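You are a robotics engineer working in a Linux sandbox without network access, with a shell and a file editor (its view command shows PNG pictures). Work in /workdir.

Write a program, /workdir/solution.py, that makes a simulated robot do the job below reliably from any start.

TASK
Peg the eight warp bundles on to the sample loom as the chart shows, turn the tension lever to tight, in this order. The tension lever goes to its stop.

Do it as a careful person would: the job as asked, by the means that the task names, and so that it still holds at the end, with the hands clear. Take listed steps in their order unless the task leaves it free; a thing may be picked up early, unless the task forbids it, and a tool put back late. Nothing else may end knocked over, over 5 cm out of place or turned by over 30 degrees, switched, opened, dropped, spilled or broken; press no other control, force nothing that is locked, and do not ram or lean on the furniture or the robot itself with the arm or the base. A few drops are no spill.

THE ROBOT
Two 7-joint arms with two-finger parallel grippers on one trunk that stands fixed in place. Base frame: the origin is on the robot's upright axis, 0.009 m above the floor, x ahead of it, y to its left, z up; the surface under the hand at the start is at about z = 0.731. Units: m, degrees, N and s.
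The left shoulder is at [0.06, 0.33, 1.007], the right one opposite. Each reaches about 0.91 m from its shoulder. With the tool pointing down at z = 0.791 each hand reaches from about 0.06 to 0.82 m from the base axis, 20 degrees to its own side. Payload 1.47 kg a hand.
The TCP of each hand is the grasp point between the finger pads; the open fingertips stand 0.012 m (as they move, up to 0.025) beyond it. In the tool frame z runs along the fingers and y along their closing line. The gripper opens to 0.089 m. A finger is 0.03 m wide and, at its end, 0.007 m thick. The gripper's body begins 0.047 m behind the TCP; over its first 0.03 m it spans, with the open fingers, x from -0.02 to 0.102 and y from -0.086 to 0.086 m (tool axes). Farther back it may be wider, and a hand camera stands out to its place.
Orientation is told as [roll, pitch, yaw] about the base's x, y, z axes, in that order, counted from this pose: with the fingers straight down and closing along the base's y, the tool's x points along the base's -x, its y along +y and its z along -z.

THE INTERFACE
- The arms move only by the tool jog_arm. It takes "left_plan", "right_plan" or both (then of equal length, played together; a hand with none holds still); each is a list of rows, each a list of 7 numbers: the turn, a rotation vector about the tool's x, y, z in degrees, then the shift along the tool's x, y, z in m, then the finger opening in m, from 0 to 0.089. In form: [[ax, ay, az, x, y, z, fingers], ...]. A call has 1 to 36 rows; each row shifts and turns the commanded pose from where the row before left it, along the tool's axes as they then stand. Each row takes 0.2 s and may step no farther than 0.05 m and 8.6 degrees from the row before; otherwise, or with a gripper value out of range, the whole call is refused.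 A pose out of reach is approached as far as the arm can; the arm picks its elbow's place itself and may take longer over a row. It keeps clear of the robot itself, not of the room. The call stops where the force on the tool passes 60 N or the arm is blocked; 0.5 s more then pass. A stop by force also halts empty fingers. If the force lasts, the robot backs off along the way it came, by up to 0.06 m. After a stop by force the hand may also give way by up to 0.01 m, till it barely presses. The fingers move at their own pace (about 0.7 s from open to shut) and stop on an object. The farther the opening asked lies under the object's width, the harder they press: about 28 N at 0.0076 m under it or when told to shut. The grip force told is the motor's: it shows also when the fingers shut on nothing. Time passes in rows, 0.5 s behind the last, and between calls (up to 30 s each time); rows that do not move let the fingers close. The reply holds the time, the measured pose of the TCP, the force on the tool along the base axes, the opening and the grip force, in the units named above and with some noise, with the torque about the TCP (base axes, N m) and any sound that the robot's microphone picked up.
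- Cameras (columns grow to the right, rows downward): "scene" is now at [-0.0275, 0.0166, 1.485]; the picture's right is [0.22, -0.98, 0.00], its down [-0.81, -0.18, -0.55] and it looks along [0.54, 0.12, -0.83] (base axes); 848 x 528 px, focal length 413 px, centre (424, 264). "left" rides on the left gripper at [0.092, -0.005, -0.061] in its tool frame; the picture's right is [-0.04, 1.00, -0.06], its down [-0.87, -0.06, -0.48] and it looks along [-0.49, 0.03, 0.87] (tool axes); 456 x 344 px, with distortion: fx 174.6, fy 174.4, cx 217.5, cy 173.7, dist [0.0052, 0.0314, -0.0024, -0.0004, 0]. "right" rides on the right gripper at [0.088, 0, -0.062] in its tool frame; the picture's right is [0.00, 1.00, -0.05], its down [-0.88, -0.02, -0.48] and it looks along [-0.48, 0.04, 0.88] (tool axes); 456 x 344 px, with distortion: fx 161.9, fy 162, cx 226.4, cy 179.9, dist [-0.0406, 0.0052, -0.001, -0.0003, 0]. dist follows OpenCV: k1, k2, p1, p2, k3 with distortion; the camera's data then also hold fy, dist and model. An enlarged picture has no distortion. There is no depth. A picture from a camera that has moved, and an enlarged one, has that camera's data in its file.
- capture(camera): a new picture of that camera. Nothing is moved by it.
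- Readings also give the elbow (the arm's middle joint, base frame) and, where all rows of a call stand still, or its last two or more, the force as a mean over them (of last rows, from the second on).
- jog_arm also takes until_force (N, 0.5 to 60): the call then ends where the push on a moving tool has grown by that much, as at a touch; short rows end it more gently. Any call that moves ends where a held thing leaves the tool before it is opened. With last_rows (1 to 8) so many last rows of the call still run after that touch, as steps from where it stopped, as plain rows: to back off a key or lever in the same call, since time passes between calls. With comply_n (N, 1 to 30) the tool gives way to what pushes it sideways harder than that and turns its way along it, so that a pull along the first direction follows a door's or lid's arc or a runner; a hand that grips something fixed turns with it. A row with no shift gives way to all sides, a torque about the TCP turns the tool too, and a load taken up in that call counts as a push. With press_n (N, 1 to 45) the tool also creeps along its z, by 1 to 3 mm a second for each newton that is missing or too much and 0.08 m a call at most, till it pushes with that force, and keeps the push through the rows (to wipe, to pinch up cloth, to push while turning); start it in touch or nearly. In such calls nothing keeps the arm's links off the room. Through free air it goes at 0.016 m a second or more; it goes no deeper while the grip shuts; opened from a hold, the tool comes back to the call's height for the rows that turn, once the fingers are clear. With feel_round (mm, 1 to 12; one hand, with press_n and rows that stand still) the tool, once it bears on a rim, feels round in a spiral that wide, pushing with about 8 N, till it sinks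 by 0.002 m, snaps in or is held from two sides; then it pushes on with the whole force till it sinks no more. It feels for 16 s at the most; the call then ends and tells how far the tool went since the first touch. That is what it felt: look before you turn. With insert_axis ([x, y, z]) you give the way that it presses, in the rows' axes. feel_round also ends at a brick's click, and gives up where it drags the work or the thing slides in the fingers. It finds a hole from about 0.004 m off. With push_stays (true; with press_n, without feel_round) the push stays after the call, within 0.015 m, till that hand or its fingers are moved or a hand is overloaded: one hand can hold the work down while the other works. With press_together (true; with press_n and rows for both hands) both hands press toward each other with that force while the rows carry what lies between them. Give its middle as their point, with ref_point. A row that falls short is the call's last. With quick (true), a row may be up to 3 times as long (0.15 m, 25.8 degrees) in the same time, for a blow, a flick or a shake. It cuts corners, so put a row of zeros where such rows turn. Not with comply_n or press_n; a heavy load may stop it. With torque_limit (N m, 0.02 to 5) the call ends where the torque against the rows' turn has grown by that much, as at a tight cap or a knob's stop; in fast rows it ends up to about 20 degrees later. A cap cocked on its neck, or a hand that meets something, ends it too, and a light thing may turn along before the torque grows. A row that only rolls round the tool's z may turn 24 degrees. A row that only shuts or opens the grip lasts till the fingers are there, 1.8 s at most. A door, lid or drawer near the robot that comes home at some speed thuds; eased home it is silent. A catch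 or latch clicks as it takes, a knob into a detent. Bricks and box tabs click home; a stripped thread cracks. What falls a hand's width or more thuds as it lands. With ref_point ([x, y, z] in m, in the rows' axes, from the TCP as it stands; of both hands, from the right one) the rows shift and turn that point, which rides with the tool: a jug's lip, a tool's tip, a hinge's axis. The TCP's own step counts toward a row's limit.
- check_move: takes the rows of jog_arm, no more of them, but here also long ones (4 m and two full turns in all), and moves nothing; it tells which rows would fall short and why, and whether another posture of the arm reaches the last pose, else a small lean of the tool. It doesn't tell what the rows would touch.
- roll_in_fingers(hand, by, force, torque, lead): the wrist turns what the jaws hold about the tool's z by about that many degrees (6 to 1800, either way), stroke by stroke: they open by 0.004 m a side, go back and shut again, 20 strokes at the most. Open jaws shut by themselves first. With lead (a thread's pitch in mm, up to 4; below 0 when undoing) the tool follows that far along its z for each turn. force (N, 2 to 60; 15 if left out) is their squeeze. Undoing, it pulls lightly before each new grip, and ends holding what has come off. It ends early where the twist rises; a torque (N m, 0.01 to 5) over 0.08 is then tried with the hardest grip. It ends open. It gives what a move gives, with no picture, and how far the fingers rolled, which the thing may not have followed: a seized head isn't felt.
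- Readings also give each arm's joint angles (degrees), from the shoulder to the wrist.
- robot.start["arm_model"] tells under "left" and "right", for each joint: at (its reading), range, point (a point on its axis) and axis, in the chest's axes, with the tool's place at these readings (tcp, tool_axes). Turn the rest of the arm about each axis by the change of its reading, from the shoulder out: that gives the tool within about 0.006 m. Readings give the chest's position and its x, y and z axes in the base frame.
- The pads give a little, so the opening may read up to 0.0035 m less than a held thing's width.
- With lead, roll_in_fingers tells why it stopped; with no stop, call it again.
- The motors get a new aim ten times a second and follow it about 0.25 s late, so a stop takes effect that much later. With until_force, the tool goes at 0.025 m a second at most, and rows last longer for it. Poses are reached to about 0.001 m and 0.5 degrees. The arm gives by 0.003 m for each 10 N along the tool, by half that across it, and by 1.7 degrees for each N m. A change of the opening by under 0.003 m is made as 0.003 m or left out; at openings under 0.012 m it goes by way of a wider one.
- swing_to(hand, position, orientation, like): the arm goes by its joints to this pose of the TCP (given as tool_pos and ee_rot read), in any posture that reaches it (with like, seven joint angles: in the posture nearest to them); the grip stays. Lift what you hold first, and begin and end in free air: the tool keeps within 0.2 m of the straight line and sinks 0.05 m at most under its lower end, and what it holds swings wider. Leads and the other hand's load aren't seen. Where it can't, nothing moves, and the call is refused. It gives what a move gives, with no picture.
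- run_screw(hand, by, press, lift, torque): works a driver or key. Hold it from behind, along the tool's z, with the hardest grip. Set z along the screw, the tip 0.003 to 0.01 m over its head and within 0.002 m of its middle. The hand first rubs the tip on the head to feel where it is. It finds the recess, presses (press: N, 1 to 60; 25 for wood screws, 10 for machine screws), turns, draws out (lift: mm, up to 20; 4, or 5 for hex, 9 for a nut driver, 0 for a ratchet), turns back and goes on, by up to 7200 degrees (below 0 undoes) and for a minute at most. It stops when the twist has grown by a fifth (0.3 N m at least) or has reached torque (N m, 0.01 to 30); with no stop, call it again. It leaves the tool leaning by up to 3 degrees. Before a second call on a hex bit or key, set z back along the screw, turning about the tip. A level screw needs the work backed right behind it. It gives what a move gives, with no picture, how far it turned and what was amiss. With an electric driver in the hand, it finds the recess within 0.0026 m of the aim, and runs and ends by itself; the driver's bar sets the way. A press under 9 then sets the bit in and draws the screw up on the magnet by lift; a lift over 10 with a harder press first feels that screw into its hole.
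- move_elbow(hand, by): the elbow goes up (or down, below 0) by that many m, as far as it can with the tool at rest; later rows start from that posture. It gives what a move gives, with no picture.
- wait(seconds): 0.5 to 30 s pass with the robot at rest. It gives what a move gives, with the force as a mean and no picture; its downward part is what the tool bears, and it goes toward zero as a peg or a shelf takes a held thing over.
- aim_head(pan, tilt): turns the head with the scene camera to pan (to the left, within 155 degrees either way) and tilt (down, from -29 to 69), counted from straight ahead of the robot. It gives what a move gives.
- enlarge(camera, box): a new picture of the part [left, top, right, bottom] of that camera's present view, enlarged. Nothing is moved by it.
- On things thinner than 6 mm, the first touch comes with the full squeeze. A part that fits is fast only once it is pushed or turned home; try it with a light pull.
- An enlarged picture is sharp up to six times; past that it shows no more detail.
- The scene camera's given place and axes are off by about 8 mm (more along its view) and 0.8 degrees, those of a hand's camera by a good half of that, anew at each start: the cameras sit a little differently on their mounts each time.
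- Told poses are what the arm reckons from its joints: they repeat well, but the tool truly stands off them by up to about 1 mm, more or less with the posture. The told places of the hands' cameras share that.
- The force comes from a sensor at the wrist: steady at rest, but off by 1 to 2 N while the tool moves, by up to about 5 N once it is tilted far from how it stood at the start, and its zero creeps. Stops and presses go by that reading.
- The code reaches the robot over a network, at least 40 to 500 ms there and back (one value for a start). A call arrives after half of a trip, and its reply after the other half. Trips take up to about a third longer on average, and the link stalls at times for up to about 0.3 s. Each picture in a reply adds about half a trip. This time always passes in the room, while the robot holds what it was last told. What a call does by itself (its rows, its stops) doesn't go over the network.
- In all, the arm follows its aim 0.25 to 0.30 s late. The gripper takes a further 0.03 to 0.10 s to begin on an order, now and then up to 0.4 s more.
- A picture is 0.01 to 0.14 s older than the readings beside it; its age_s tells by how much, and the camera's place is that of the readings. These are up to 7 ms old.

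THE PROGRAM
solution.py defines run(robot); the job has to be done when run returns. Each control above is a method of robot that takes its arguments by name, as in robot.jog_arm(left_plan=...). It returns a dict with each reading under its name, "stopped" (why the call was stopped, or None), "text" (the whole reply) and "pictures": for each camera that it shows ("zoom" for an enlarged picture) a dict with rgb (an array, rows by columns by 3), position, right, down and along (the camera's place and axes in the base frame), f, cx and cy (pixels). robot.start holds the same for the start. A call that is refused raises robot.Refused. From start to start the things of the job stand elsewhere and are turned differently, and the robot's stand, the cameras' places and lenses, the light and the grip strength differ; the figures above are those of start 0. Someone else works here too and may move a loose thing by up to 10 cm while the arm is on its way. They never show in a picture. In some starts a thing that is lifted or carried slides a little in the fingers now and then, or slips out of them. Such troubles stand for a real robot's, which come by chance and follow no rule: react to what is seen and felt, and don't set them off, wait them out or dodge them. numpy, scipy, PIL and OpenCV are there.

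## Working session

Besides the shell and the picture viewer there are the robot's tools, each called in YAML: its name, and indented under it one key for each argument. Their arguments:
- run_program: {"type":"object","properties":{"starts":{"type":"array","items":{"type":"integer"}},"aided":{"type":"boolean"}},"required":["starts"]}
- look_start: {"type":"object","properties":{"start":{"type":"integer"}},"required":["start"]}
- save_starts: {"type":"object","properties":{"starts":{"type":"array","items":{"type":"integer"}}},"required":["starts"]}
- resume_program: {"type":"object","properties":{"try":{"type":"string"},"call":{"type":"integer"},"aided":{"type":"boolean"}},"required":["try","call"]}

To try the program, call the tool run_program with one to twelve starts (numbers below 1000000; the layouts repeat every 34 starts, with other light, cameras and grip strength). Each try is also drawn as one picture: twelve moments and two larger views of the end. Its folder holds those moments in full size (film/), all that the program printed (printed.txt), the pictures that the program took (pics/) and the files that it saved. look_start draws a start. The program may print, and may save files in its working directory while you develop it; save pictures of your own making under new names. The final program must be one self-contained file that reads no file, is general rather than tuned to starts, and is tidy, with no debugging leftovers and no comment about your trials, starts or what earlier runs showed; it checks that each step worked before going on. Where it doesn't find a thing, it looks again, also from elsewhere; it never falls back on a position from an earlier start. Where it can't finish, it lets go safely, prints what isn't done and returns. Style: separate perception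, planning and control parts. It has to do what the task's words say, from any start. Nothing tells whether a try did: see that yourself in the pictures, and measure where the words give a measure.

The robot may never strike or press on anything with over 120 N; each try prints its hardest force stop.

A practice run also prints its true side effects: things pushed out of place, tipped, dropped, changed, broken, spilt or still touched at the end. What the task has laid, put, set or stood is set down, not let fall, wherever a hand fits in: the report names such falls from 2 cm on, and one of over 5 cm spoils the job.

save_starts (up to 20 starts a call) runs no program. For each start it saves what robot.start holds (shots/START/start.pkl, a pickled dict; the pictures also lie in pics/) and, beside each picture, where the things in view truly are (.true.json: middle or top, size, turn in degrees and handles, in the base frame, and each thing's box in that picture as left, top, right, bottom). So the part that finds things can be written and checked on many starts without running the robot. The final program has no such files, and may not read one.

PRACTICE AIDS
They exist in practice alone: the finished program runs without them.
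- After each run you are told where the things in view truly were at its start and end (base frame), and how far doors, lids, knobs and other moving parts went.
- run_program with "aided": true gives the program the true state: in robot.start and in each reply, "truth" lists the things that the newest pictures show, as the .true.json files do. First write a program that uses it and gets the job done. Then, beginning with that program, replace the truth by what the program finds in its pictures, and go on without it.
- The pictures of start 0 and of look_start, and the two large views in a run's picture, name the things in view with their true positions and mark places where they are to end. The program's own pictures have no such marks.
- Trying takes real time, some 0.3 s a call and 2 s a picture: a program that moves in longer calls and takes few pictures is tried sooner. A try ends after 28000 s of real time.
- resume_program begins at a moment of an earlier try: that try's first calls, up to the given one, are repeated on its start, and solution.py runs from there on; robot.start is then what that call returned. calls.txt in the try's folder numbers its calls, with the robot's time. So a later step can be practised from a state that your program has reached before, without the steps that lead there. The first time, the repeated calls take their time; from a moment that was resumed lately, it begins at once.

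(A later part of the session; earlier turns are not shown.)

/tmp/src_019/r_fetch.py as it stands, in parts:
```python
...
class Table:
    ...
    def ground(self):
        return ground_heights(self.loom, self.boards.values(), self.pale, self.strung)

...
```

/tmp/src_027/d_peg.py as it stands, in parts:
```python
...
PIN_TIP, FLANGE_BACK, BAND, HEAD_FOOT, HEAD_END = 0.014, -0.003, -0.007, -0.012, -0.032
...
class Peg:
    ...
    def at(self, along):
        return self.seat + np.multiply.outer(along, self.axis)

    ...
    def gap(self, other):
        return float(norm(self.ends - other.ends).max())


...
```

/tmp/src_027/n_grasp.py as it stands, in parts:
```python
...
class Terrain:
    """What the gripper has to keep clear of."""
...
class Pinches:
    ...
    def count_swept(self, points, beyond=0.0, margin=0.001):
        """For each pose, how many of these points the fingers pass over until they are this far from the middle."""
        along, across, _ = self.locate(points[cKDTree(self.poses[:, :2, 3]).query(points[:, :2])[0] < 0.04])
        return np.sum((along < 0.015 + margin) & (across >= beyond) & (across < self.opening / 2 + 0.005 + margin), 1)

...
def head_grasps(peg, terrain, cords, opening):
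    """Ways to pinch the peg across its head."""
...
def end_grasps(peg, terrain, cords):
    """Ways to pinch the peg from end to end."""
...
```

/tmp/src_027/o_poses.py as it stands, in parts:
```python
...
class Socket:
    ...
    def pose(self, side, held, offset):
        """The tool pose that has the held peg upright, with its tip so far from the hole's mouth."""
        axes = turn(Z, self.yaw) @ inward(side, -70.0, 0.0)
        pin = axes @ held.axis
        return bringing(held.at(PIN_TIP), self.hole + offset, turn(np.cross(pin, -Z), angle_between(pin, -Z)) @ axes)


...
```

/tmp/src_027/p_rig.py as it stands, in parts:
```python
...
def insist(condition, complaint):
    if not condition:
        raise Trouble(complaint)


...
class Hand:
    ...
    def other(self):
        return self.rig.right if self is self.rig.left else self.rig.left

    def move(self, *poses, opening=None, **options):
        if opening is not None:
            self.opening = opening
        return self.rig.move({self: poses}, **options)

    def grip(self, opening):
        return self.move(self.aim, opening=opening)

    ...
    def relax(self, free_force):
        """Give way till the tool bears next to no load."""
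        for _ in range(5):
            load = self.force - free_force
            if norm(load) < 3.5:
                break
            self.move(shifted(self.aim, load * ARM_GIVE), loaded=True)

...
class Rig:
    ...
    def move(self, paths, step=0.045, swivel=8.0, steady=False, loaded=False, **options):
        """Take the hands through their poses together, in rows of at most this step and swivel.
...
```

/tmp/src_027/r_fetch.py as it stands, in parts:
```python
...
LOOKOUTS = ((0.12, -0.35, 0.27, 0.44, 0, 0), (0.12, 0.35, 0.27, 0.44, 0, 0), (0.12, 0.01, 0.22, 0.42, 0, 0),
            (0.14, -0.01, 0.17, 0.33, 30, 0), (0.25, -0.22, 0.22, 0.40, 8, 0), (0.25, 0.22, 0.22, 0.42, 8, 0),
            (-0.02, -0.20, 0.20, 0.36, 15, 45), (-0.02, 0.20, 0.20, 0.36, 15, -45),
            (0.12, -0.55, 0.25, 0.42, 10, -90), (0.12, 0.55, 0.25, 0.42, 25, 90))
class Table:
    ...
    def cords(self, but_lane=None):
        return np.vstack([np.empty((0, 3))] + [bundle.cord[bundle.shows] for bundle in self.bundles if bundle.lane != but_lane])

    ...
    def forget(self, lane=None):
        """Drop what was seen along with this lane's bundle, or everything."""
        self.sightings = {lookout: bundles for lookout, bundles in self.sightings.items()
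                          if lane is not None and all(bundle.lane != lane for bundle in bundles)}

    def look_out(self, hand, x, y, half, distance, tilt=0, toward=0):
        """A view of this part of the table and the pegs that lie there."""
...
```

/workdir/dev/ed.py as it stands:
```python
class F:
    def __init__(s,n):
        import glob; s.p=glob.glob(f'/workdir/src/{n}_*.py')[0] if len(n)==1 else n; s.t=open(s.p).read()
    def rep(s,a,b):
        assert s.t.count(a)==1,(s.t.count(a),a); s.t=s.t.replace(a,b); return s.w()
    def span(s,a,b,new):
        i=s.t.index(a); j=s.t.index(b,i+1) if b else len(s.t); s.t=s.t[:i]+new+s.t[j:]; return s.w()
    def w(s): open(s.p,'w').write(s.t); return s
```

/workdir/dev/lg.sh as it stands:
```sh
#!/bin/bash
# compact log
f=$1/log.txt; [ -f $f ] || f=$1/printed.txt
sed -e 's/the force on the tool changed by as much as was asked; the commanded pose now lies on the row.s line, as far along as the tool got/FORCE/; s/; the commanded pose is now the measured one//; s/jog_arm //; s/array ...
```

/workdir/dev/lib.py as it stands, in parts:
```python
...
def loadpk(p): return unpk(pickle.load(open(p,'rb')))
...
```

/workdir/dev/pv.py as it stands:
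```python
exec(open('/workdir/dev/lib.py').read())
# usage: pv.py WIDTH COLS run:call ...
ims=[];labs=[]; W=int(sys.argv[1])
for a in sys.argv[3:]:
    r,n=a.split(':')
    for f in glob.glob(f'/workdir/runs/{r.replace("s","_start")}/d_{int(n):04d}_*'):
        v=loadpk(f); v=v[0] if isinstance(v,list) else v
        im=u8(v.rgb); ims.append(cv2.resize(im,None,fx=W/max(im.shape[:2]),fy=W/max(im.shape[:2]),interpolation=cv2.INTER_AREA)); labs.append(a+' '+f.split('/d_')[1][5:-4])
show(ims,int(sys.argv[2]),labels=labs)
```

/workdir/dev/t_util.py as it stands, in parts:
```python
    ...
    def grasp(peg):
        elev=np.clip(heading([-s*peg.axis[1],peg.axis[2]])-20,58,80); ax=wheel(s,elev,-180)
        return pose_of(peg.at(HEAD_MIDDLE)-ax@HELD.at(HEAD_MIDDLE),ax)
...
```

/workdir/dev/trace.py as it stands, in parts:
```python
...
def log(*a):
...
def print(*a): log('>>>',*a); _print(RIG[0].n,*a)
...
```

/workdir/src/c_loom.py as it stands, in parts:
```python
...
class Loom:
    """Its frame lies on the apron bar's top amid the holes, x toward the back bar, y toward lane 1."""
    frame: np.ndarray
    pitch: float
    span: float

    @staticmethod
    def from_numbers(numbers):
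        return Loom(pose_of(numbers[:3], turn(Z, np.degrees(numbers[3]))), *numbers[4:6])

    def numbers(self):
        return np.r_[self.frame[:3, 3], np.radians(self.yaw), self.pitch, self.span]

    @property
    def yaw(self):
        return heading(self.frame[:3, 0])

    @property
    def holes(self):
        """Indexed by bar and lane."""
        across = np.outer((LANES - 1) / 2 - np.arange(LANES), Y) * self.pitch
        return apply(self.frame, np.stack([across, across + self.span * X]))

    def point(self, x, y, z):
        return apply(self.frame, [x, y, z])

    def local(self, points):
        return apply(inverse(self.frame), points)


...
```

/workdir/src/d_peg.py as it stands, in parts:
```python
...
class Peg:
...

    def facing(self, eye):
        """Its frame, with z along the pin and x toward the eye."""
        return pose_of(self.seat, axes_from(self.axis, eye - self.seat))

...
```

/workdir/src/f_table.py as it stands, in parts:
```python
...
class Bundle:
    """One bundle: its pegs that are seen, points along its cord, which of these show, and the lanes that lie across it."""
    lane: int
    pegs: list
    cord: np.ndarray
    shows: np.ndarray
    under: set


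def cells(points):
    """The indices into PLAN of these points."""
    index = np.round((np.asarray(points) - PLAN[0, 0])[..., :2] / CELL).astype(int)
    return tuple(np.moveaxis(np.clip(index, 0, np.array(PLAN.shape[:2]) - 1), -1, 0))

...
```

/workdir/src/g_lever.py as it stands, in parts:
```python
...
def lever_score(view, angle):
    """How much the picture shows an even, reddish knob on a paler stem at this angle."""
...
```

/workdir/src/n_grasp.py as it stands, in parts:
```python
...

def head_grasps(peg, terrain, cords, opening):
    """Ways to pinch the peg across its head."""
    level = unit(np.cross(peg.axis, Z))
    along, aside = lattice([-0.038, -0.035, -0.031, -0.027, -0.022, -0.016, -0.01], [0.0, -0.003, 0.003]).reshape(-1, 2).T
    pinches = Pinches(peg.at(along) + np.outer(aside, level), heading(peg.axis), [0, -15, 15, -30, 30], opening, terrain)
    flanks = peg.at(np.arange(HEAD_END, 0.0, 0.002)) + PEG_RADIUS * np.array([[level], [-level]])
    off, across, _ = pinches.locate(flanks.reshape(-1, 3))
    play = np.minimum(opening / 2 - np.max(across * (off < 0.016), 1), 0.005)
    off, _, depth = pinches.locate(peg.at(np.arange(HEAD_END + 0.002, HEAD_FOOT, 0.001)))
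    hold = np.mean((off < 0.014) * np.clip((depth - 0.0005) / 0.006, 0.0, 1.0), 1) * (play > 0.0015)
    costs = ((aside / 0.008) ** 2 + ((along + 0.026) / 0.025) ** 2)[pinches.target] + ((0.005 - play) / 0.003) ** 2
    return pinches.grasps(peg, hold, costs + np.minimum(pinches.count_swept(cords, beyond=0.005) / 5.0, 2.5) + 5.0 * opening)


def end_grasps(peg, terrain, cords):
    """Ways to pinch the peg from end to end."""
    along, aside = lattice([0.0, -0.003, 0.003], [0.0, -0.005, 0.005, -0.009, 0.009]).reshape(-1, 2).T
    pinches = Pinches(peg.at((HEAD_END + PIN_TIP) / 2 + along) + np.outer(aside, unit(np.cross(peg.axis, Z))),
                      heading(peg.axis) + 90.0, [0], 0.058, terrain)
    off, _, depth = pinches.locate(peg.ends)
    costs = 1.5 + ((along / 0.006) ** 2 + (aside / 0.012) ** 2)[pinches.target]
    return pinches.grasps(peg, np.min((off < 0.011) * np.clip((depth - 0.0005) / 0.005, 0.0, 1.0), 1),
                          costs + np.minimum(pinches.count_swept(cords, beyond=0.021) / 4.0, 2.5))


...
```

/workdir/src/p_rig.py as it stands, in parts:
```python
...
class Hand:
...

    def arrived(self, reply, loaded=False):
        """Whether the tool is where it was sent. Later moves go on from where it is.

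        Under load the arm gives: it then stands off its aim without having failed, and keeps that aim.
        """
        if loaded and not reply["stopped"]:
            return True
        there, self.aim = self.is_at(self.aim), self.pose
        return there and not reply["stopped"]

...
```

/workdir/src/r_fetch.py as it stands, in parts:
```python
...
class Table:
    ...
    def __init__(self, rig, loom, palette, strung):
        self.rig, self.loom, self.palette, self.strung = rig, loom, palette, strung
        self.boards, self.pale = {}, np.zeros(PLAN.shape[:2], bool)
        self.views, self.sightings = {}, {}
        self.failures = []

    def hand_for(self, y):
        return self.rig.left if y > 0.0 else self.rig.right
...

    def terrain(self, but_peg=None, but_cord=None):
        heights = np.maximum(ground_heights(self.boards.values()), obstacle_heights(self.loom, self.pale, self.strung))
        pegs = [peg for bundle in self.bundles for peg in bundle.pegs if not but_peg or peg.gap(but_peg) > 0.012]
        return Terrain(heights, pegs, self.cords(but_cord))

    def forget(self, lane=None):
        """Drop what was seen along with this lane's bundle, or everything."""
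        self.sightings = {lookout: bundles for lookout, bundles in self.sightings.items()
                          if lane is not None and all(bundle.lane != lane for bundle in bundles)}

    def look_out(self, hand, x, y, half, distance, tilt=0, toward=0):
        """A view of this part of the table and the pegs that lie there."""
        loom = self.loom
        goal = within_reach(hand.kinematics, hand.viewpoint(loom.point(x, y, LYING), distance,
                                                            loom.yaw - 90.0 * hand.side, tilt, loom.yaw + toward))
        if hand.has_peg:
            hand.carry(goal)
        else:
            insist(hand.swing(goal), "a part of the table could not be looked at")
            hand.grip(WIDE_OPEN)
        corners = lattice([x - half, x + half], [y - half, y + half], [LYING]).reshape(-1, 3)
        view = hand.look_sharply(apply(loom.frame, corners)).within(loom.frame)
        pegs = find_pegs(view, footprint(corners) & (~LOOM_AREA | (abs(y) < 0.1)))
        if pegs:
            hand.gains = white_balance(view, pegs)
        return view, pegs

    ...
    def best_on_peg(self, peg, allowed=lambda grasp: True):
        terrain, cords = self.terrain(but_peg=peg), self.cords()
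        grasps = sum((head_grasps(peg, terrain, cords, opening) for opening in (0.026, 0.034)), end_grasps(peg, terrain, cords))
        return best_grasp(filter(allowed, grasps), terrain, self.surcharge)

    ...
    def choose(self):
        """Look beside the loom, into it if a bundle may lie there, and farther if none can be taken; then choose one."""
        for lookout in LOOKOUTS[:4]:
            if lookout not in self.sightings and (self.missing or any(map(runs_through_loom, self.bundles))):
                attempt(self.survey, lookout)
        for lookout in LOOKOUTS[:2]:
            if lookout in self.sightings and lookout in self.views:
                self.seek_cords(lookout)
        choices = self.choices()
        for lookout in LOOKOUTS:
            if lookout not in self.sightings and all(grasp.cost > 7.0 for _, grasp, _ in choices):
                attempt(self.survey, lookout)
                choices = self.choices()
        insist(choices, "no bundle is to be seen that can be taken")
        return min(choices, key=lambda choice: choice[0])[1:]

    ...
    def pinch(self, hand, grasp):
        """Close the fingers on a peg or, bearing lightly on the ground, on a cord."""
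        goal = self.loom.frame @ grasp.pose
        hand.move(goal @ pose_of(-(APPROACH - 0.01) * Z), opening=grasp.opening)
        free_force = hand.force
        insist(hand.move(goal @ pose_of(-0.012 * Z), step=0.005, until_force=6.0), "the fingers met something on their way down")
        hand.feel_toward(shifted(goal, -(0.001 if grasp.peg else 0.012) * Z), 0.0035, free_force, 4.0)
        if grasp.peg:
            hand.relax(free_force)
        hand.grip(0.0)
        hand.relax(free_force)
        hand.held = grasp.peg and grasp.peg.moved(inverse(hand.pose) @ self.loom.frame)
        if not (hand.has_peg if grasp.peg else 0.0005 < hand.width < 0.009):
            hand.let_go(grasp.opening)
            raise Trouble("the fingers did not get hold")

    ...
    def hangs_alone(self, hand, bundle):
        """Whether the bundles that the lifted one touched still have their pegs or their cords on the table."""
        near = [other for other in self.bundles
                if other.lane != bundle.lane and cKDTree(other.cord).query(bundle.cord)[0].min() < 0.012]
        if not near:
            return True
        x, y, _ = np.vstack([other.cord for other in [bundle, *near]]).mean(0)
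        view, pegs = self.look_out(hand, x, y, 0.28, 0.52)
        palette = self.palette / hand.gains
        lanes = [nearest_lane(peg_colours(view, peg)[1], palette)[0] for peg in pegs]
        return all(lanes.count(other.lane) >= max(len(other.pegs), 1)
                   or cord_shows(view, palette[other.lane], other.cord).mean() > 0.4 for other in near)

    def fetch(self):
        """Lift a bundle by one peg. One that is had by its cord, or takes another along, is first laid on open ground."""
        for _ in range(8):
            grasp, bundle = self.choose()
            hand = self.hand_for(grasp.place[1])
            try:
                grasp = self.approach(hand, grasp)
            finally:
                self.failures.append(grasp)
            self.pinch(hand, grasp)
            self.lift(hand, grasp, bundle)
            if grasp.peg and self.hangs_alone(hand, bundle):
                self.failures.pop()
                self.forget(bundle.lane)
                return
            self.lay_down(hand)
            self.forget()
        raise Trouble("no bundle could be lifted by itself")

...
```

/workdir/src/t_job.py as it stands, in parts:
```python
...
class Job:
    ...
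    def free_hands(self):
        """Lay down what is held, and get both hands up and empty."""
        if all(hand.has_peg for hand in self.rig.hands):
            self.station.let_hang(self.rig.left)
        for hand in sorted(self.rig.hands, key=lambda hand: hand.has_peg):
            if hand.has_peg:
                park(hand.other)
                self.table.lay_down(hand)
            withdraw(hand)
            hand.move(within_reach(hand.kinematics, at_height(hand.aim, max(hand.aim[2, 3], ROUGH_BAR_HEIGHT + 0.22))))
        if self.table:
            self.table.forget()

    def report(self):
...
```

```bash
cd /workdir; bash dev/lg.sh runs/027_start34 | grep -n -E "!|CHOOSE|Setback|laid|survey|pinched" | grep -v snap | cut -c1-230 | head -50; for r in runs/027_*; do echo $r $(grep -E "\] lever" $r/log.txt | awk '{print $NF}') $(grep -m1 loads $r/log.txt | rev | cut -d' ' -f1-12 | rev); done
```

```text
14:[35 t=60] survey {6: (2, 55, {1}), 5: (2, 20, ''), 3: (2, 56, {1}), 1: (2, 57, {6})}
15:[43 t=81] survey {7: (2, 59, ''), 2: (2, 50, {0, 7}), 4: (2, 51, ''), 0: (2, 55, '')}
16:[43 t=81] CHOOSE lane 5 head 0.24 [-0.0598 -0.2888 -0.0493] [ 0. 0. -1.]
20:[54 t=129] pinched 0.0152 [-0.0001 -0.0004 0.0173] [0. 0.5 0.2]
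48:[126 t=265] survey {6: (2, 57, {1}), 3: (2, 55, {1}), 1: (2, 54, {6})}
49:[126 t=265] CHOOSE lane 7 head 0.18 [ 0.1426 0.4991 -0.0493] [ 0. 0. -1.]
53:[137 t=305] pinched 0.0152 [0.005 0.0014 0.0165] [0. 0.1 0.2]
59:[159 t=367] ! let_hang row 5 (left hand): FORCE [] [(0.0152, ([3.1, 1.9, 3.4])), (0.016, ([ 0.3, 0.3, -1.8]))]
83:[218 t=456] survey {0: (2, 55, ''), 2: (2, 51, {0}), 4: (2, 50, '')}
84:[218 t=456] CHOOSE lane 4 HEAD 4.1 [ 0.0234 0.1963 -0.047 ] [ 0.07 -0.1 -0.99]
88:[228 t=492] pinched 0.016 [-0.0126 -0.0042 0.0191] [0. 0.4 0.1]
95:[248 t=553] ! let_go None ['heard: thud, thud'] [(0.0296, ([3.7, 2.3, 1.7])), (0.0156, ([ 0.1, 0.4, -0.1]))]
119:[308 t=644] survey {2: (2, 54, '')}
120:[315 t=655] survey {1: (1, 59, {6}), 6: (1, 51, {1})}
121:[323 t=676] survey {}
123:[323 t=676] CHOOSE lane 2 HEAD 0.87 [ 0.0639 0.3619 -0.0438] [ 0. 0. -1.]
127:[334 t=722] pinched 0.0156 [0.006 0.0014 0.0167] [ 0.4 -0.8 1.1]
132:[350 t=775] ! let_hang row 4 (left hand): FORCE [] [(0.0156, ([4. , 2.1, 4. ])), (0.0156, ([ 0. , 0.1, -3.1]))]
156:[404 t=863] survey {}
158:[404 t=863] CHOOSE lane 3 head 0.29 [ 0.0784 -0.3043 -0.0433] [ 0. 0. -1.]
162:[413 t=895] ! pinch row 1 (right hand): the force on the tool passed its limit at 183 N (the readings are from after the stop) [] [(0.0888, ([ 0.5, 0. , -0.6])), (0.0, ([-0.4, -0.1, -1. ]))]
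164:[415 t=897] >>> Setback: the fingers did not get hold.
165:[426 t=908] survey {6: (2, 56, {1}), 3: (2, 55, {1}), 0: (2, 51, ''), 1: (2, 50, {0, 6})}
166:[426 t=908] CHOOSE lane 0 head 0.23 [ 0.1644 -0.242 -0.0433] [ 0. 0. -1.]
170:[436 t=946] pinched 0.0156 [-0.0055 -0.0002 0.017 ] [-0.1 0.8 0.2]
199:[516 t=1101] survey {6: (2, 54, {1}), 3: (2, 53, {1}), 1: (2, 54, {6})}
200:[516 t=1101] CHOOSE lane 3 HEAD 1.82 [ 0.0769 -0.3253 -0.0438] [ 0. 0. -1.]
204:[526 t=1135] pinched 0.0156 [ 0.006 -0.0001 0.0183] [ 0.2 0.3 -0.2]
210:[548 t=1198] ! let_hang row 5 (right hand): FORCE [] [(0.0156, ([ 3.7, 2.4, -0.6])), (0.0152, ([ 0.6, -0.1, 1.7]))]
234:[614 t=1298] survey {6: (2, 52, {1}), 1: (2, 53, {6})}
235:[614 t=1298] CHOOSE lane 1 head 0.24 [ 0.2063 -0.3375 -0.0283] [ 0. 0. -1.]
239:[625 t=1331] pinched 0.0156 [0.0047 0.0001 0.018 ] [0. 0.3 0.1]
242:[638 t=1379] ! lay_down row 9 (right hand): FORCE [] [(0.0888, ([ 0.3, 0.5, -0.6])), (0.0152, ([0.4, 0.6, 1.1]))]
243:[640 t=1384] laid down [-0.0145 -0.4951 0.1752]
244:[647 t=1388] survey {6: (1, 55, ''), 1: (2, 54, '')}
245:[647 t=1388] CHOOSE lane 1 HEAD 0.76 [-0.0168 -0.4912 -0.0498] [ 0. 0. -1.]
249:[657 t=1417] pinched 0.0156 [0.0084 0.0015 0.017 ] [0.7 0.9 1.4]
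277:[731 t=1561] survey {6: (1, 55, '')}
278:[731 t=1561] CHOOSE lane 6 CORD 3.27 [ 0.2522 -0.4819 -0.0493] [ 0. 0. -1.]
280:[742 t=1590] pinched 0.0032 None [1.5 0.4 3.6]
281:[749 t=1622] ! lay_down row 9 (right hand): FORCE [] [(0.0888, ([ 0.3, 0.4, -0.5])), (0.0029, ([1.1, 0.9, 0.7]))]
282:[751 t=1627] laid down [-0.056 -0.492 0.174]
283:[758 t=1632] survey {6: (2, 54, '')}
284:[758 t=1632] CHOOSE lane 6 head 0.26 [-0.0122 -0.5086 -0.0493] [ 0. 0. -1.]
288:[768 t=1661] pinched 0.0152 [-0.0055 0.0001 0.0169] [0.4 0.9 0.3]
runs/027_start13 35.0 -25.0
runs/027_start34 35.0 -26.0
runs/027_start35 33.0 -26.0
runs/027_start37 34.0 -36.0
runs/027_start39 34.0 -17.0 -17.0 -17.0 -17.0 -17.0 -17.0 -17.0 -17.0 -17.0 -17.0 -17.0 -26.0 -17.0 -17.0 -17.0
runs/027_start44 35.0 -25.0
runs/027_start45 34.0 -25.0
runs/027_start46 34.0 -26.0
runs/027_start48 34.0 -26.0
runs/027_start49 35.0 -25.0
runs/027_start50 35.0 -23.0
runs/027_start53 34.0 -25.0bash: rev: command not found
bash: rev: command not found
bash: rev: command not found
bash: rev: command not found
bash: rev: command not found
bash: rev: command not found
bash: rev: command not found
bash: rev: command not found
bash: rev: command not found
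bash: rev: command not found
bash: rev: command not found
bash: rev: command not found
bash: rev: command not found
bash: rev: command not found
bash: rev: command not found
bash: rev: command not found
bash: rev: command not found
bash: rev: command not found
bash: rev: command not found
bash: rev: command not found
bash: rev: command not found
bash: rev: command not found
bash: rev: command not found
bash: rev: command not found
```

```bash
cd /workdir; ls -ld --time-style=full-iso runs/027_start*/film.png | awk '{print $7,$9}' | cut -c1-8,19-; bash dev/lg.sh runs/027_start34 | sed -n '88,96p;119,123p;156,165p' | cut -c1-230; sed -n 403,416p runs/027_start34/calls.txt; ls runs/027_start34/d_04[01]*; for r in runs/027_*; do echo $r $(grep -m1 loads $r/log.txt | tr ' ' '\n' | tail -13); done
```

```text
00:00:00 runs/027_start13/film.png
00:00:00 runs/027_start34/film.png
00:00:00 runs/027_start35/film.png
00:00:00 runs/027_start37/film.png
00:00:00 runs/027_start39/film.png
00:00:00 runs/027_start44/film.png
00:00:00 runs/027_start45/film.png
00:00:00 runs/027_start46/film.png
00:00:00 runs/027_start48/film.png
00:00:00 runs/027_start49/film.png
00:00:00 runs/027_start50/film.png
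00:00:00 runs/027_start53/film.png
[228 t=492] pinched 0.016 [-0.0126 -0.0042 0.0191] [0. 0.4 0.1]
[235 t=527] seek seek 0.72 [ 0.52 -0.1178 1.2696] [-0.08 0.23 0.97] gap 21.9
[236 t=527] seek seek 0.78 [ 0.5201 -0.1189 1.2697] [-0. 0.24 0.97] gap 8.7
[237 t=527] seek seek 0.78 [ 0.5199 -0.1196 1.2697] [0.04 0.23 0.97] gap 8.2
[239 t=534] seek seek 0.76 [ 0.5196 -0.1201 1.2694] [0.08 0.24 0.97] gap 8.8
[240 t=534] seek seek 0.75 [ 0.5196 -0.1203 1.2695] [0.08 0.23 0.97] gap 8.0
[245 t=545] catch right 0.0156 length 0.234 [ 3. 16. -0. 127. 134. 130. 52.]
[248 t=553] ! let_go None ['heard: thud, thud'] [(0.0296, ([3.7, 2.3, 1.7])), (0.0156, ([ 0.1, 0.4, -0.1]))]
[249 t=555] let_hang left 0.0595
[308 t=644] survey {2: (2, 54, '')}
[315 t=655] survey {1: (1, 59, {6}), 6: (1, 51, {1})}
[323 t=676] survey {}
[323 t=676] by cord 0 None
[323 t=676] CHOOSE lane 2 HEAD 0.87 [ 0.0639 0.3619 -0.0438] [ 0. 0. -1.]
[404 t=863] survey {}
[404 t=863] by cord 0 None
[404 t=863] CHOOSE lane 3 head 0.29 [ 0.0784 -0.3043 -0.0433] [ 0. 0. -1.]
[408 t=885] seek look_again 0.85 [ 0.0655 -0.3321 -0.0604] [-0.31 -0.95 -0. ] gap 5.3
[408 t=885] again head 0.28 [ 0.0742 -0.3062 -0.0433] [ 0. 0. -1.]
[411 t=893] felt True [ 2.2 0.6 14.5] [-0.3 -1.2 7.9]
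[413 t=895] ! pinch row 1 (right hand): the force on the tool passed its limit at 183 N (the readings are from after the stop) [] [(0.0888, ([ 0.5, 0. , -0.6])), (0.0, ([-0.4, -0.1, -1. ]))]
[413 t=895] LET GO pinch 0.0 [-0.4 -0.1 -1. ]
[415 t=897] >>> Setback: the fingers did not get hold.
[426 t=908] survey {6: (2, 56, {1}), 3: (2, 55, {1}), 0: (2, 51, ''), 1: (2, 50, {0, 6})}
403 865.0 s enlarge
404 865.5 s enlarge
405 878.2 s swing_to
406 882.0 s jog_arm
407 885.0 s jog_arm
408 885.4 s enlarge
409 887.8 s jog_arm
410 891.5 s jog_arm
411 892.7 s jog_arm
412 893.9 s jog_arm
413 895.2 s jog_arm
414 895.6 s enlarge
415 897.1 s jog_arm
416 898.3 s jog_arm
runs/027_start34/d_0404_survey.pkl
runs/027_start34/d_0408_peg_look_again.pkl
runs/027_start34/d_0414_view_fail.pkl
runs/027_start13 -11.2:5 -13.2:5 -15.7:4 -17.0:5 -19.6:5 -20.5:6 -22.3:6 -24.4:6 -25.2:9 -25.6:11 -26.0:15 -26.4:18 -26.8:22
runs/027_start34 -10.2:4 -12.5:4 -14.5:4 -16.1:5 -17.8:5 -20.2:5 -21.5:6 -23.4:6 -25.1:5 -25.6:8 -25.9:10 -26.3:13 -26.5:16
runs/027_start35 -10.9:4 -13.1:5 -14.9:5 -16.9:5 -19.0:4 -20.7:6 -22.1:6 -23.7:5 -25.5:6 -25.9:8 -26.2:12 -26.5:15 -26.9:17
runs/027_start37 -10.8:5 -12.7:5 -15.2:5 -16.7:5 -18.9:5 -20.7:5 -22.3:6 -24.5:6 -25.8:7 -26.1:9 -26.3:12 -26.6:14 -27.0:17
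runs/027_start39 -11.2:5 -13.3:5 -15.6:5 -17.2:5 -19.1:5 -21.4:5 -22.3:6 -24.5:6 -25.3:8 -25.9:11 -26.2:14 -26.7:17 -27.0:20
runs/027_start44 -10.5:5 -12.8:5 -14.7:5 -16.4:5 -18.7:5 -20.6:5 -22.2:6 -23.7:6 -25.1:8 -25.6:11 -26.2:16 -26.5:20 -26.8:23
runs/027_start45 -11.4:4 -12.9:4 -15.6:4 -17.0:4 -19.1:4 -21.0:4 -22.3:5 -24.4:6 -25.6:7 -25.8:9 -26.2:11 -26.6:14 -26.6:17
runs/027_start46 -11.4:5 -13.4:5 -15.7:4 -17.3:5 -19.8:4 -21.2:6 -22.6:6 -24.6:6 -25.9:8 -26.3:12 -26.9:16 -27.2:20 -27.6:24
runs/027_start48 -11.1:4 -13.4:4 -15.4:4 -17.4:4 -19.1:4 -20.9:5 -22.5:5 -24.4:6 -25.8:6 -26.2:9 -26.6:11 -27.0:14 -27.3:17
runs/027_start49 -10.7:4 -12.4:4 -14.6:4 -16.1:4 -18.6:4 -19.8:5 -21.4:5 -23.4:5 -24.7:6 -25.1:9 -25.4:11 -25.9:14 -26.3:17
runs/027_start50 -9.0:4 -10.8:5 -12.7:4 -14.5:4 -16.4:4 -18.5:4 -20.3:4 -22.1:5 -23.8:5 -24.5:8 -24.9:10 -25.2:14 -25.6:16
runs/027_start53 -12.3:5 -14.0:4 -16.7:5 -18.7:4 -20.3:5 -22.0:6 -23.9:6 -25.7:7 -26.3:11 -26.7:14 -27.3:19 -27.7:22 -28.4:27
```

```bash
cd /workdir && rm -f /tmp/m.png; python3 dev/pv.py 600 3 027s34:315 027s34:408 027s34:414 027s34:426 027s39:801 027s37:1063 2>&1 | tail -3; ls runs/027_start37/*lever*
```

```text
runs/027_start37/d_1019_lever.pkl
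runs/027_start37/d_1065_lever.pkl
```

View /tmp/m.png

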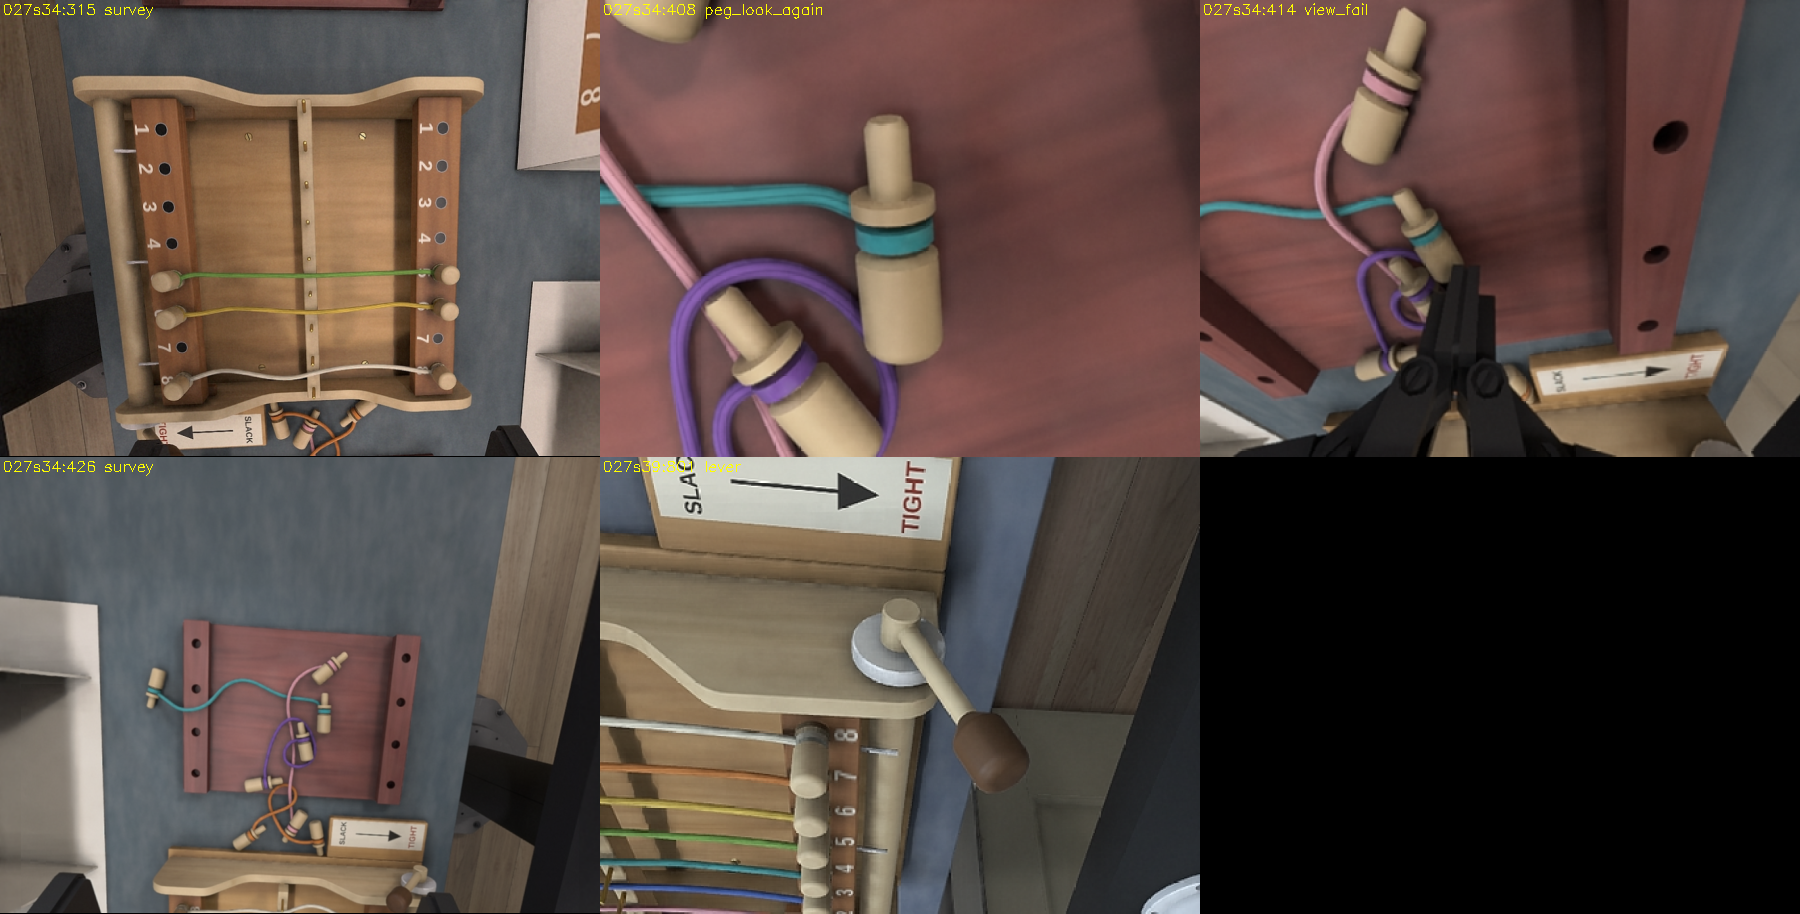

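```bash
cd /workdir; rm -f /tmp/m.png; python3 dev/pv.py 600 3 027s34:218 027s34:222 027s34:235 2>&1 | tail -3; python3 - <<'E'
import glob,re
for f in sorted(glob.glob('/workdir/runs/02[3457]*/log.txt')):
    L=open(f).read().split('\n'); kind=None
    for i,l in enumerate(L):
        m=re.search(r'(CHOOSE lane \d|again) (\w+)',l)
        if m: kind=m[2] if m[2] in('head','HEAD','END','CORD') else kind
        m=re.search(r'felt (\w+) \[([^\]]*)\] \[([^\]]*)\]',l)
        if m:
            z=float(m[2].split()[2])-(12 if kind=='CORD' else 1)
            nxt=next(x for x in L[i+1:] if 'pinched' in x or 'LET GO' in x)
            if z>2.2 or kind=='CORD' or 'LET' in nxt: print(f[14:-8],l.split()[0],kind,round(z,1),m[3].split()[2],' '.join(nxt.split()[2:6])[:22])
E
```

```text
024_start15 [685 CORD 0.6 5.6 pinched 0.0032 None [-
024_start16 [898 CORD -1.0 7.5 pinched 0.0033 None [
024_start17 [476 CORD -1.2 9.1 pinched 0.0032 None [0
024_start21 [717 CORD 1.4 8.3 LET GO pinch 0.0
024_start3 [264 CORD -1.6 5.1 pinched 0.0029 None [
024_start5 [839 CORD -1.7 5.1 pinched 0.0027 None [
025_start13 [53 HEAD 4.9 6.3 pinched 0.0155 [0.014 
025_start13 [677 END 3.6 9.5 pinched 0.0472 [-0.000
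025_start20 [632 CORD -1.1 5.9 pinched 0.0027 None [0
025_start20 [744 CORD -0.3 5.4 pinched 0.0027 None [0
025_start36 [53 CORD -0.6 7.6 pinched 0.0033 None [
025_start42 [531 CORD 1.9 4.1 pinched 0.0029 None [1
025_start43 [453 CORD -1.3 7.6 pinched 0.0032 None [-
025_start43 [801 CORD -1.2 5.4 pinched 0.0032 None [-
025_start51 [416 CORD -1.9 9.1 pinched 0.003 None [0.
027_start34 [411 head 13.5 7.9 LET GO pinch 0.0
027_start34 [740 CORD -0.8 5.9 pinched 0.0032 None [1
027_start37 [278 CORD -2.0 5.1 pinched 0.0029 None [
027_start39 [655 CORD -1.3 7.2 pinched 0.0026 None [0
027_start45 [395 CORD 0.8 8. pinched 0.0028 None [
027_start45 [915 CORD 2.1 5.3 LET GO pinch 0.0
027_start45 [955 END 2.3 5.6 pinched 0.0471 [-0.011
027_start46 [255 head 12.3 10.9 pinched 0.0135 [0.0041
027_start46 [393 head 4.2 4.9 pinched 0.0153 [0.0042
027_start46 [587 CORD -1.4 7.9 pinched 0.0033 None [1
027_start46 [824 HEAD 4.1 5.9 pinched 0.0156 [ 0.005
027_start48 [789 CORD 14.7 8.7 LET GO pinch 0.0
027_start50 [833 CORD -2.4 4.7 pinched 0.0033 None [-
027_start53 [469 head 5.4 9.6 pinched 0.0151 [ 0.004
027_start53 [691 head 4.8 7.9 pinched 0.0156 [-0.004
```

View /tmp/m.png

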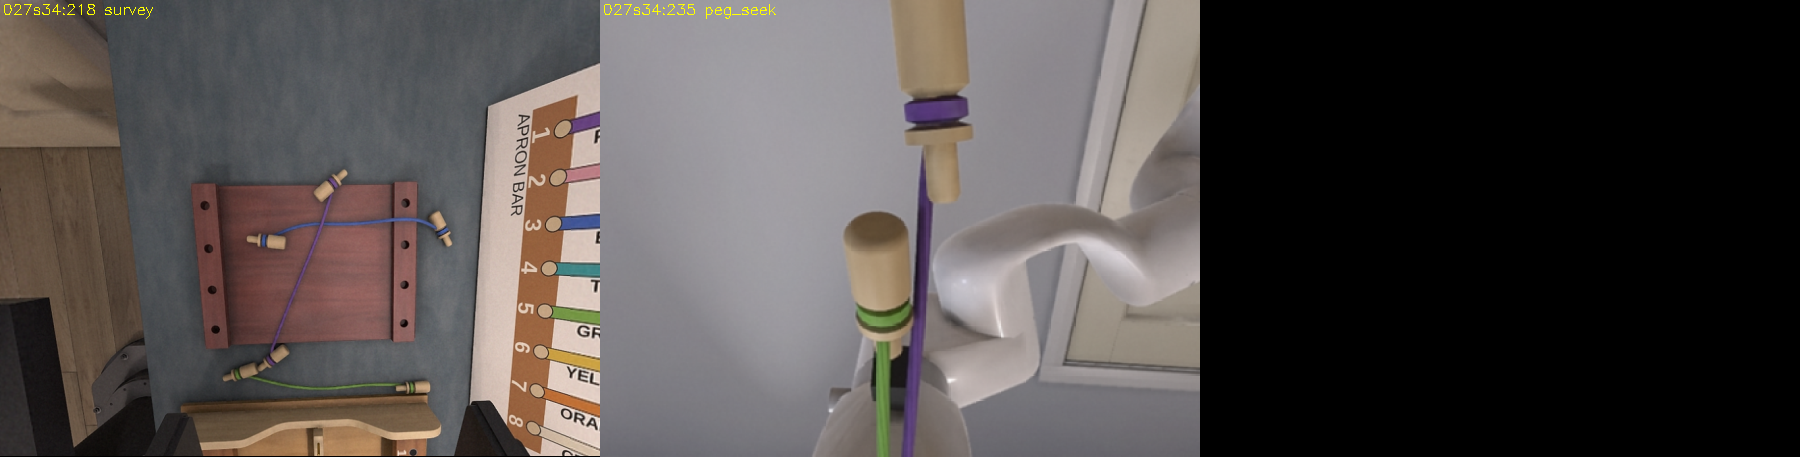

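```bash
cd /workdir && python3 - <<'E'
exec(open('dev/ed.py').read())
F('f').rep('''    under: set

''','''    under: set

    @property
    def points(self):
        return np.vstack([self.cord, *(peg.spine for peg in self.pegs)])

''')
F('d').rep('''    def facing(self, eye):''','''    @property
    def spine(self):
        return self.at(np.linspace(HEAD_END, PIN_TIP, 24))

    def facing(self, eye):''')
f=F('r')
f.span('    def forget(self','    def look_out(','')
f.rep('''        terrain, cords = self.terrain(but_peg=peg), self.cords()
        grasps = sum((head_grasps(peg, terrain, cords, opening) for opening in (0.026, 0.034)), end_grasps(peg, terrain, cords))
''','''        terrain = self.terrain(but_peg=peg)
        others = np.vstack([self.cords(), *(other.spine for other in self.pegs(but_peg=peg))])
        grasps = end_grasps(peg, terrain, others)
        for opening in (0.026, 0.034):
            grasps += head_grasps(peg, terrain, others, opening)
''')
f.rep('''    def terrain(self, but_peg=None, but_cord=None):
''','''    def pegs(self, but_peg=None):
        return [peg for bundle in self.bundles for peg in bundle.pegs if not but_peg or peg.gap(but_peg) > 0.012]

    def terrain(self, but_peg=None, but_cord=None):
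''').rep('''        pegs = [peg for bundle in self.bundles for peg in bundle.pegs if not but_peg or peg.gap(but_peg) > 0.012]
        return Terrain(heights, pegs,''','''        return Terrain(heights, self.pegs(but_peg),''')
f.rep('''        for lookout in LOOKOUTS[:4]:
            if lookout not in self.sightings and (self.missing or any(map(runs_through_loom, self.bundles))):
''','''        self.views, self.sightings = {}, {}
        for lookout in LOOKOUTS[:4]:
            if self.missing or any(map(runs_through_loom, self.bundles)):
''').rep("if lookout in self.sightings and lookout in self.views:","if lookout in self.views:")
f.span('''        if grasp.peg:
            hand.relax(free_force)''','''        hand.held = grasp.peg and''','''        insist(hand.pose[2, 3] < goal[2, 3] + 0.007, "the fingers came down on something")
        if grasp.peg:
            hand.close_in(free_force)
        hand.grip(0.0)
        hand.relax(free_force)
''')
f.rep('''        near = [other for other in self.bundles
                if other.lane != bundle.lane and cKDTree(other.cord).query(bundle.cord)[0].min() < 0.012]''','''        near = [other for other in self.bundles
                if other.lane != bundle.lane and cKDTree(other.points).query(bundle.points)[0].min() < 0.025]''').rep("that the lifted one touched still","that lay near the lifted one still")
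f.rep('''                self.forget(bundle.lane)
''','').rep('''            self.forget()
''','')
F('t').rep('''        if self.table:
            self.table.forget()
''','')
F('p').rep('''    def arrived(self''','''    def close_in(self, free_force):
        """Close the fingers bit by bit till they meet something, giving way if they wedge it against the ground."""
        self.relax(free_force)
        while self.opening > 0.016 and self.width < self.opening + 0.0012:
            self.move(self.aim, opening=self.opening - 0.004, loaded=True)
            self.relax(free_force)

    def arrived(self''')
n=F('n')
n.rep("def head_grasps(peg, terrain, cords, opening)","def head_grasps(peg, terrain, others, opening)").rep("count_swept(cords, beyond=0.005)","count_swept(others, beyond=0.005)").rep("def end_grasps(peg, terrain, cords)","def end_grasps(peg, terrain, others)").rep("count_swept(cords, beyond=0.021)","count_swept(others, beyond=0.021)")
E
grep -n forget src/*.py; cat > /tmp/c.py <<'E'
exec(open('/workdir/dev/lib.py').read())
angles=np.arange(-50.0,61.0); S=[];T=[]
for run in sorted(glob.glob('/workdir/runs/02[34567]*')):
    for k,f in enumerate(sorted(glob.glob(run+'/d_*_lever.pkl'))[:2]):
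        v=loadpk(f); S.append([lever_score(v,a) for a in angles]); T.append(35 if k==0 else -25)
S=np.array(S);T=np.array(T)
for sg in (1.5,3,4,5,6,8):
    s=ndimage.gaussian_filter1d(S,sg,axis=1); e=angles[s.argmax(1)]-T
    m=[x[abs(angles-t)<8].max()-x[abs(angles-t)>15].max() for x,t in zip(s,T)]
    print(sg,len(e),np.sort(e[T>0])[[0,1,-2,-1]],np.sort(e[T<0])[[0,1,2,-3,-2,-1]],'top',np.sort(s.max(1))[:3].round(1),'margin',np.sort(m)[:3].round(2))
E
python3 /tmp/c.py
```

```text
1.5 71 [-2. -2.  1.  3.] [-11.  -1.  -1.   1.   2.   8.] top [2.1 2.2 2.4] margin [0.17 0.4  0.46]
3 71 [-70.  -3.   0.   2.] [-10.  -2.  -2.   2.   3.   3.] top [1.5 1.8 2. ] margin [-0.31  0.26  0.51]
4 71 [-70.  -4.   0.   1.] [-9. -2. -1.  2.  3.  4.] top [1.2 1.6 1.8] margin [-0.71  0.21  0.55]
5 71 [-70.  -5.   0.   1.] [-9. -2. -1.  2.  3.  3.] top [0.9 1.4 1.6] margin [-0.95  0.12  0.39]
6 71 [-71.  -6.   0.   1.] [-10.  -2.  -1.   3.   3.   3.] top [0.6 1.3 1.4] margin [-1.09  0.06  0.2 ]
8 71 [-72. -72.  -1.   0.] [-12.  -3.  -3.   3.   3.   4.] top [0.2 0.8 1. ] margin [-1.35 -0.12 -0.04]
```

```bash
cd /workdir; cat src/g_lever.py; cat /tmp/c.py; wc -l src/*
```

```text
# ======================================================================================
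# Perception: the tension lever (in the loom's frame)
# ======================================================================================

LEVER_PIVOT = np.array([-0.046, -0.157, -0.018])
KNOB_MIDDLE, KNOB_RADIUS = 0.076, 0.012


def lever_score(view, angle):
    """How much the picture shows an even, reddish knob on a paler stem at this angle."""
    lever = Peg(LEVER_PIVOT, turn(Y, angle) @ Z)
    across = np.outer(KNOB_RADIUS * np.array([-1.3, -0.7, 0.0, 0.7, 1.3]), lever.facing(view.eye)[:3, 1])
    rgb = view.colours(lever.at(KNOB_MIDDLE + np.linspace(-0.011, 0.011, 9))[:, None] + across)
    knob, beside = np.sqrt(rgb[:, 1:-1]), np.sqrt(rgb[:, [0, -1]])
    stem = np.sqrt(view.colours(lever.at(np.linspace(0.02, 0.045, 9))[None]))
    colour, redness = np.median(knob, (0, 1)), np.minimum(10.0 * tint(rgb[:, 1:-1])[..., 0], 2.5)
    return (np.minimum(norm(beside - colour), 3.0).mean() - 2.0 * norm(knob - colour).mean()
            + np.clip(stem - colour, -1.0, 2.0).mean() + redness.mean())


def lever_angle(view):
    """How far the lever leans toward the back bar, which is its slack side; None if its knob is not seen."""
    angles = np.arange(-50.0, 61.0)
    scores = ndimage.gaussian_filter1d([lever_score(view, angle) for angle in angles], 1.5)
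    return angles[scores.argmax()] if scores.max() > 1.0 else None


exec(open('/workdir/dev/lib.py').read())
angles=np.arange(-50.0,61.0); S=[];T=[]
for run in sorted(glob.glob('/workdir/runs/02[34567]*')):
    for k,f in enumerate(sorted(glob.glob(run+'/d_*_lever.pkl'))[:2]):
        v=loadpk(f); S.append([lever_score(v,a) for a in angles]); T.append(35 if k==0 else -25)
S=np.array(S);T=np.array(T)
for sg in (1.5,3,4,5,6,8):
    s=ndimage.gaussian_filter1d(S,sg,axis=1); e=angles[s.argmax(1)]-T
    m=[x[abs(angles-t)<8].max()-x[abs(angles-t)>15].max() for x,t in zip(s,T)]
    print(sg,len(e),np.sort(e[T>0])[[0,1,-2,-1]],np.sort(e[T<0])[[0,1,2,-3,-2,-1]],'top',np.sort(s.max(1))[:3].round(1),'margin',np.sort(m)[:3].round(2))
    98 src/a_head.py
    94 src/b_view.py
   140 src/c_loom.py
   179 src/d_peg.py
    68 src/e_chart.py
   233 src/f_table.py
    27 src/g_lever.py
    70 src/m_kin.py
   250 src/n_grasp.py
   108 src/o_poses.py
   255 src/p_rig.py
    63 src/q_setup.py
   226 src/r_fetch.py
   239 src/s_string.py
   122 src/t_job.py
  2172 total
```

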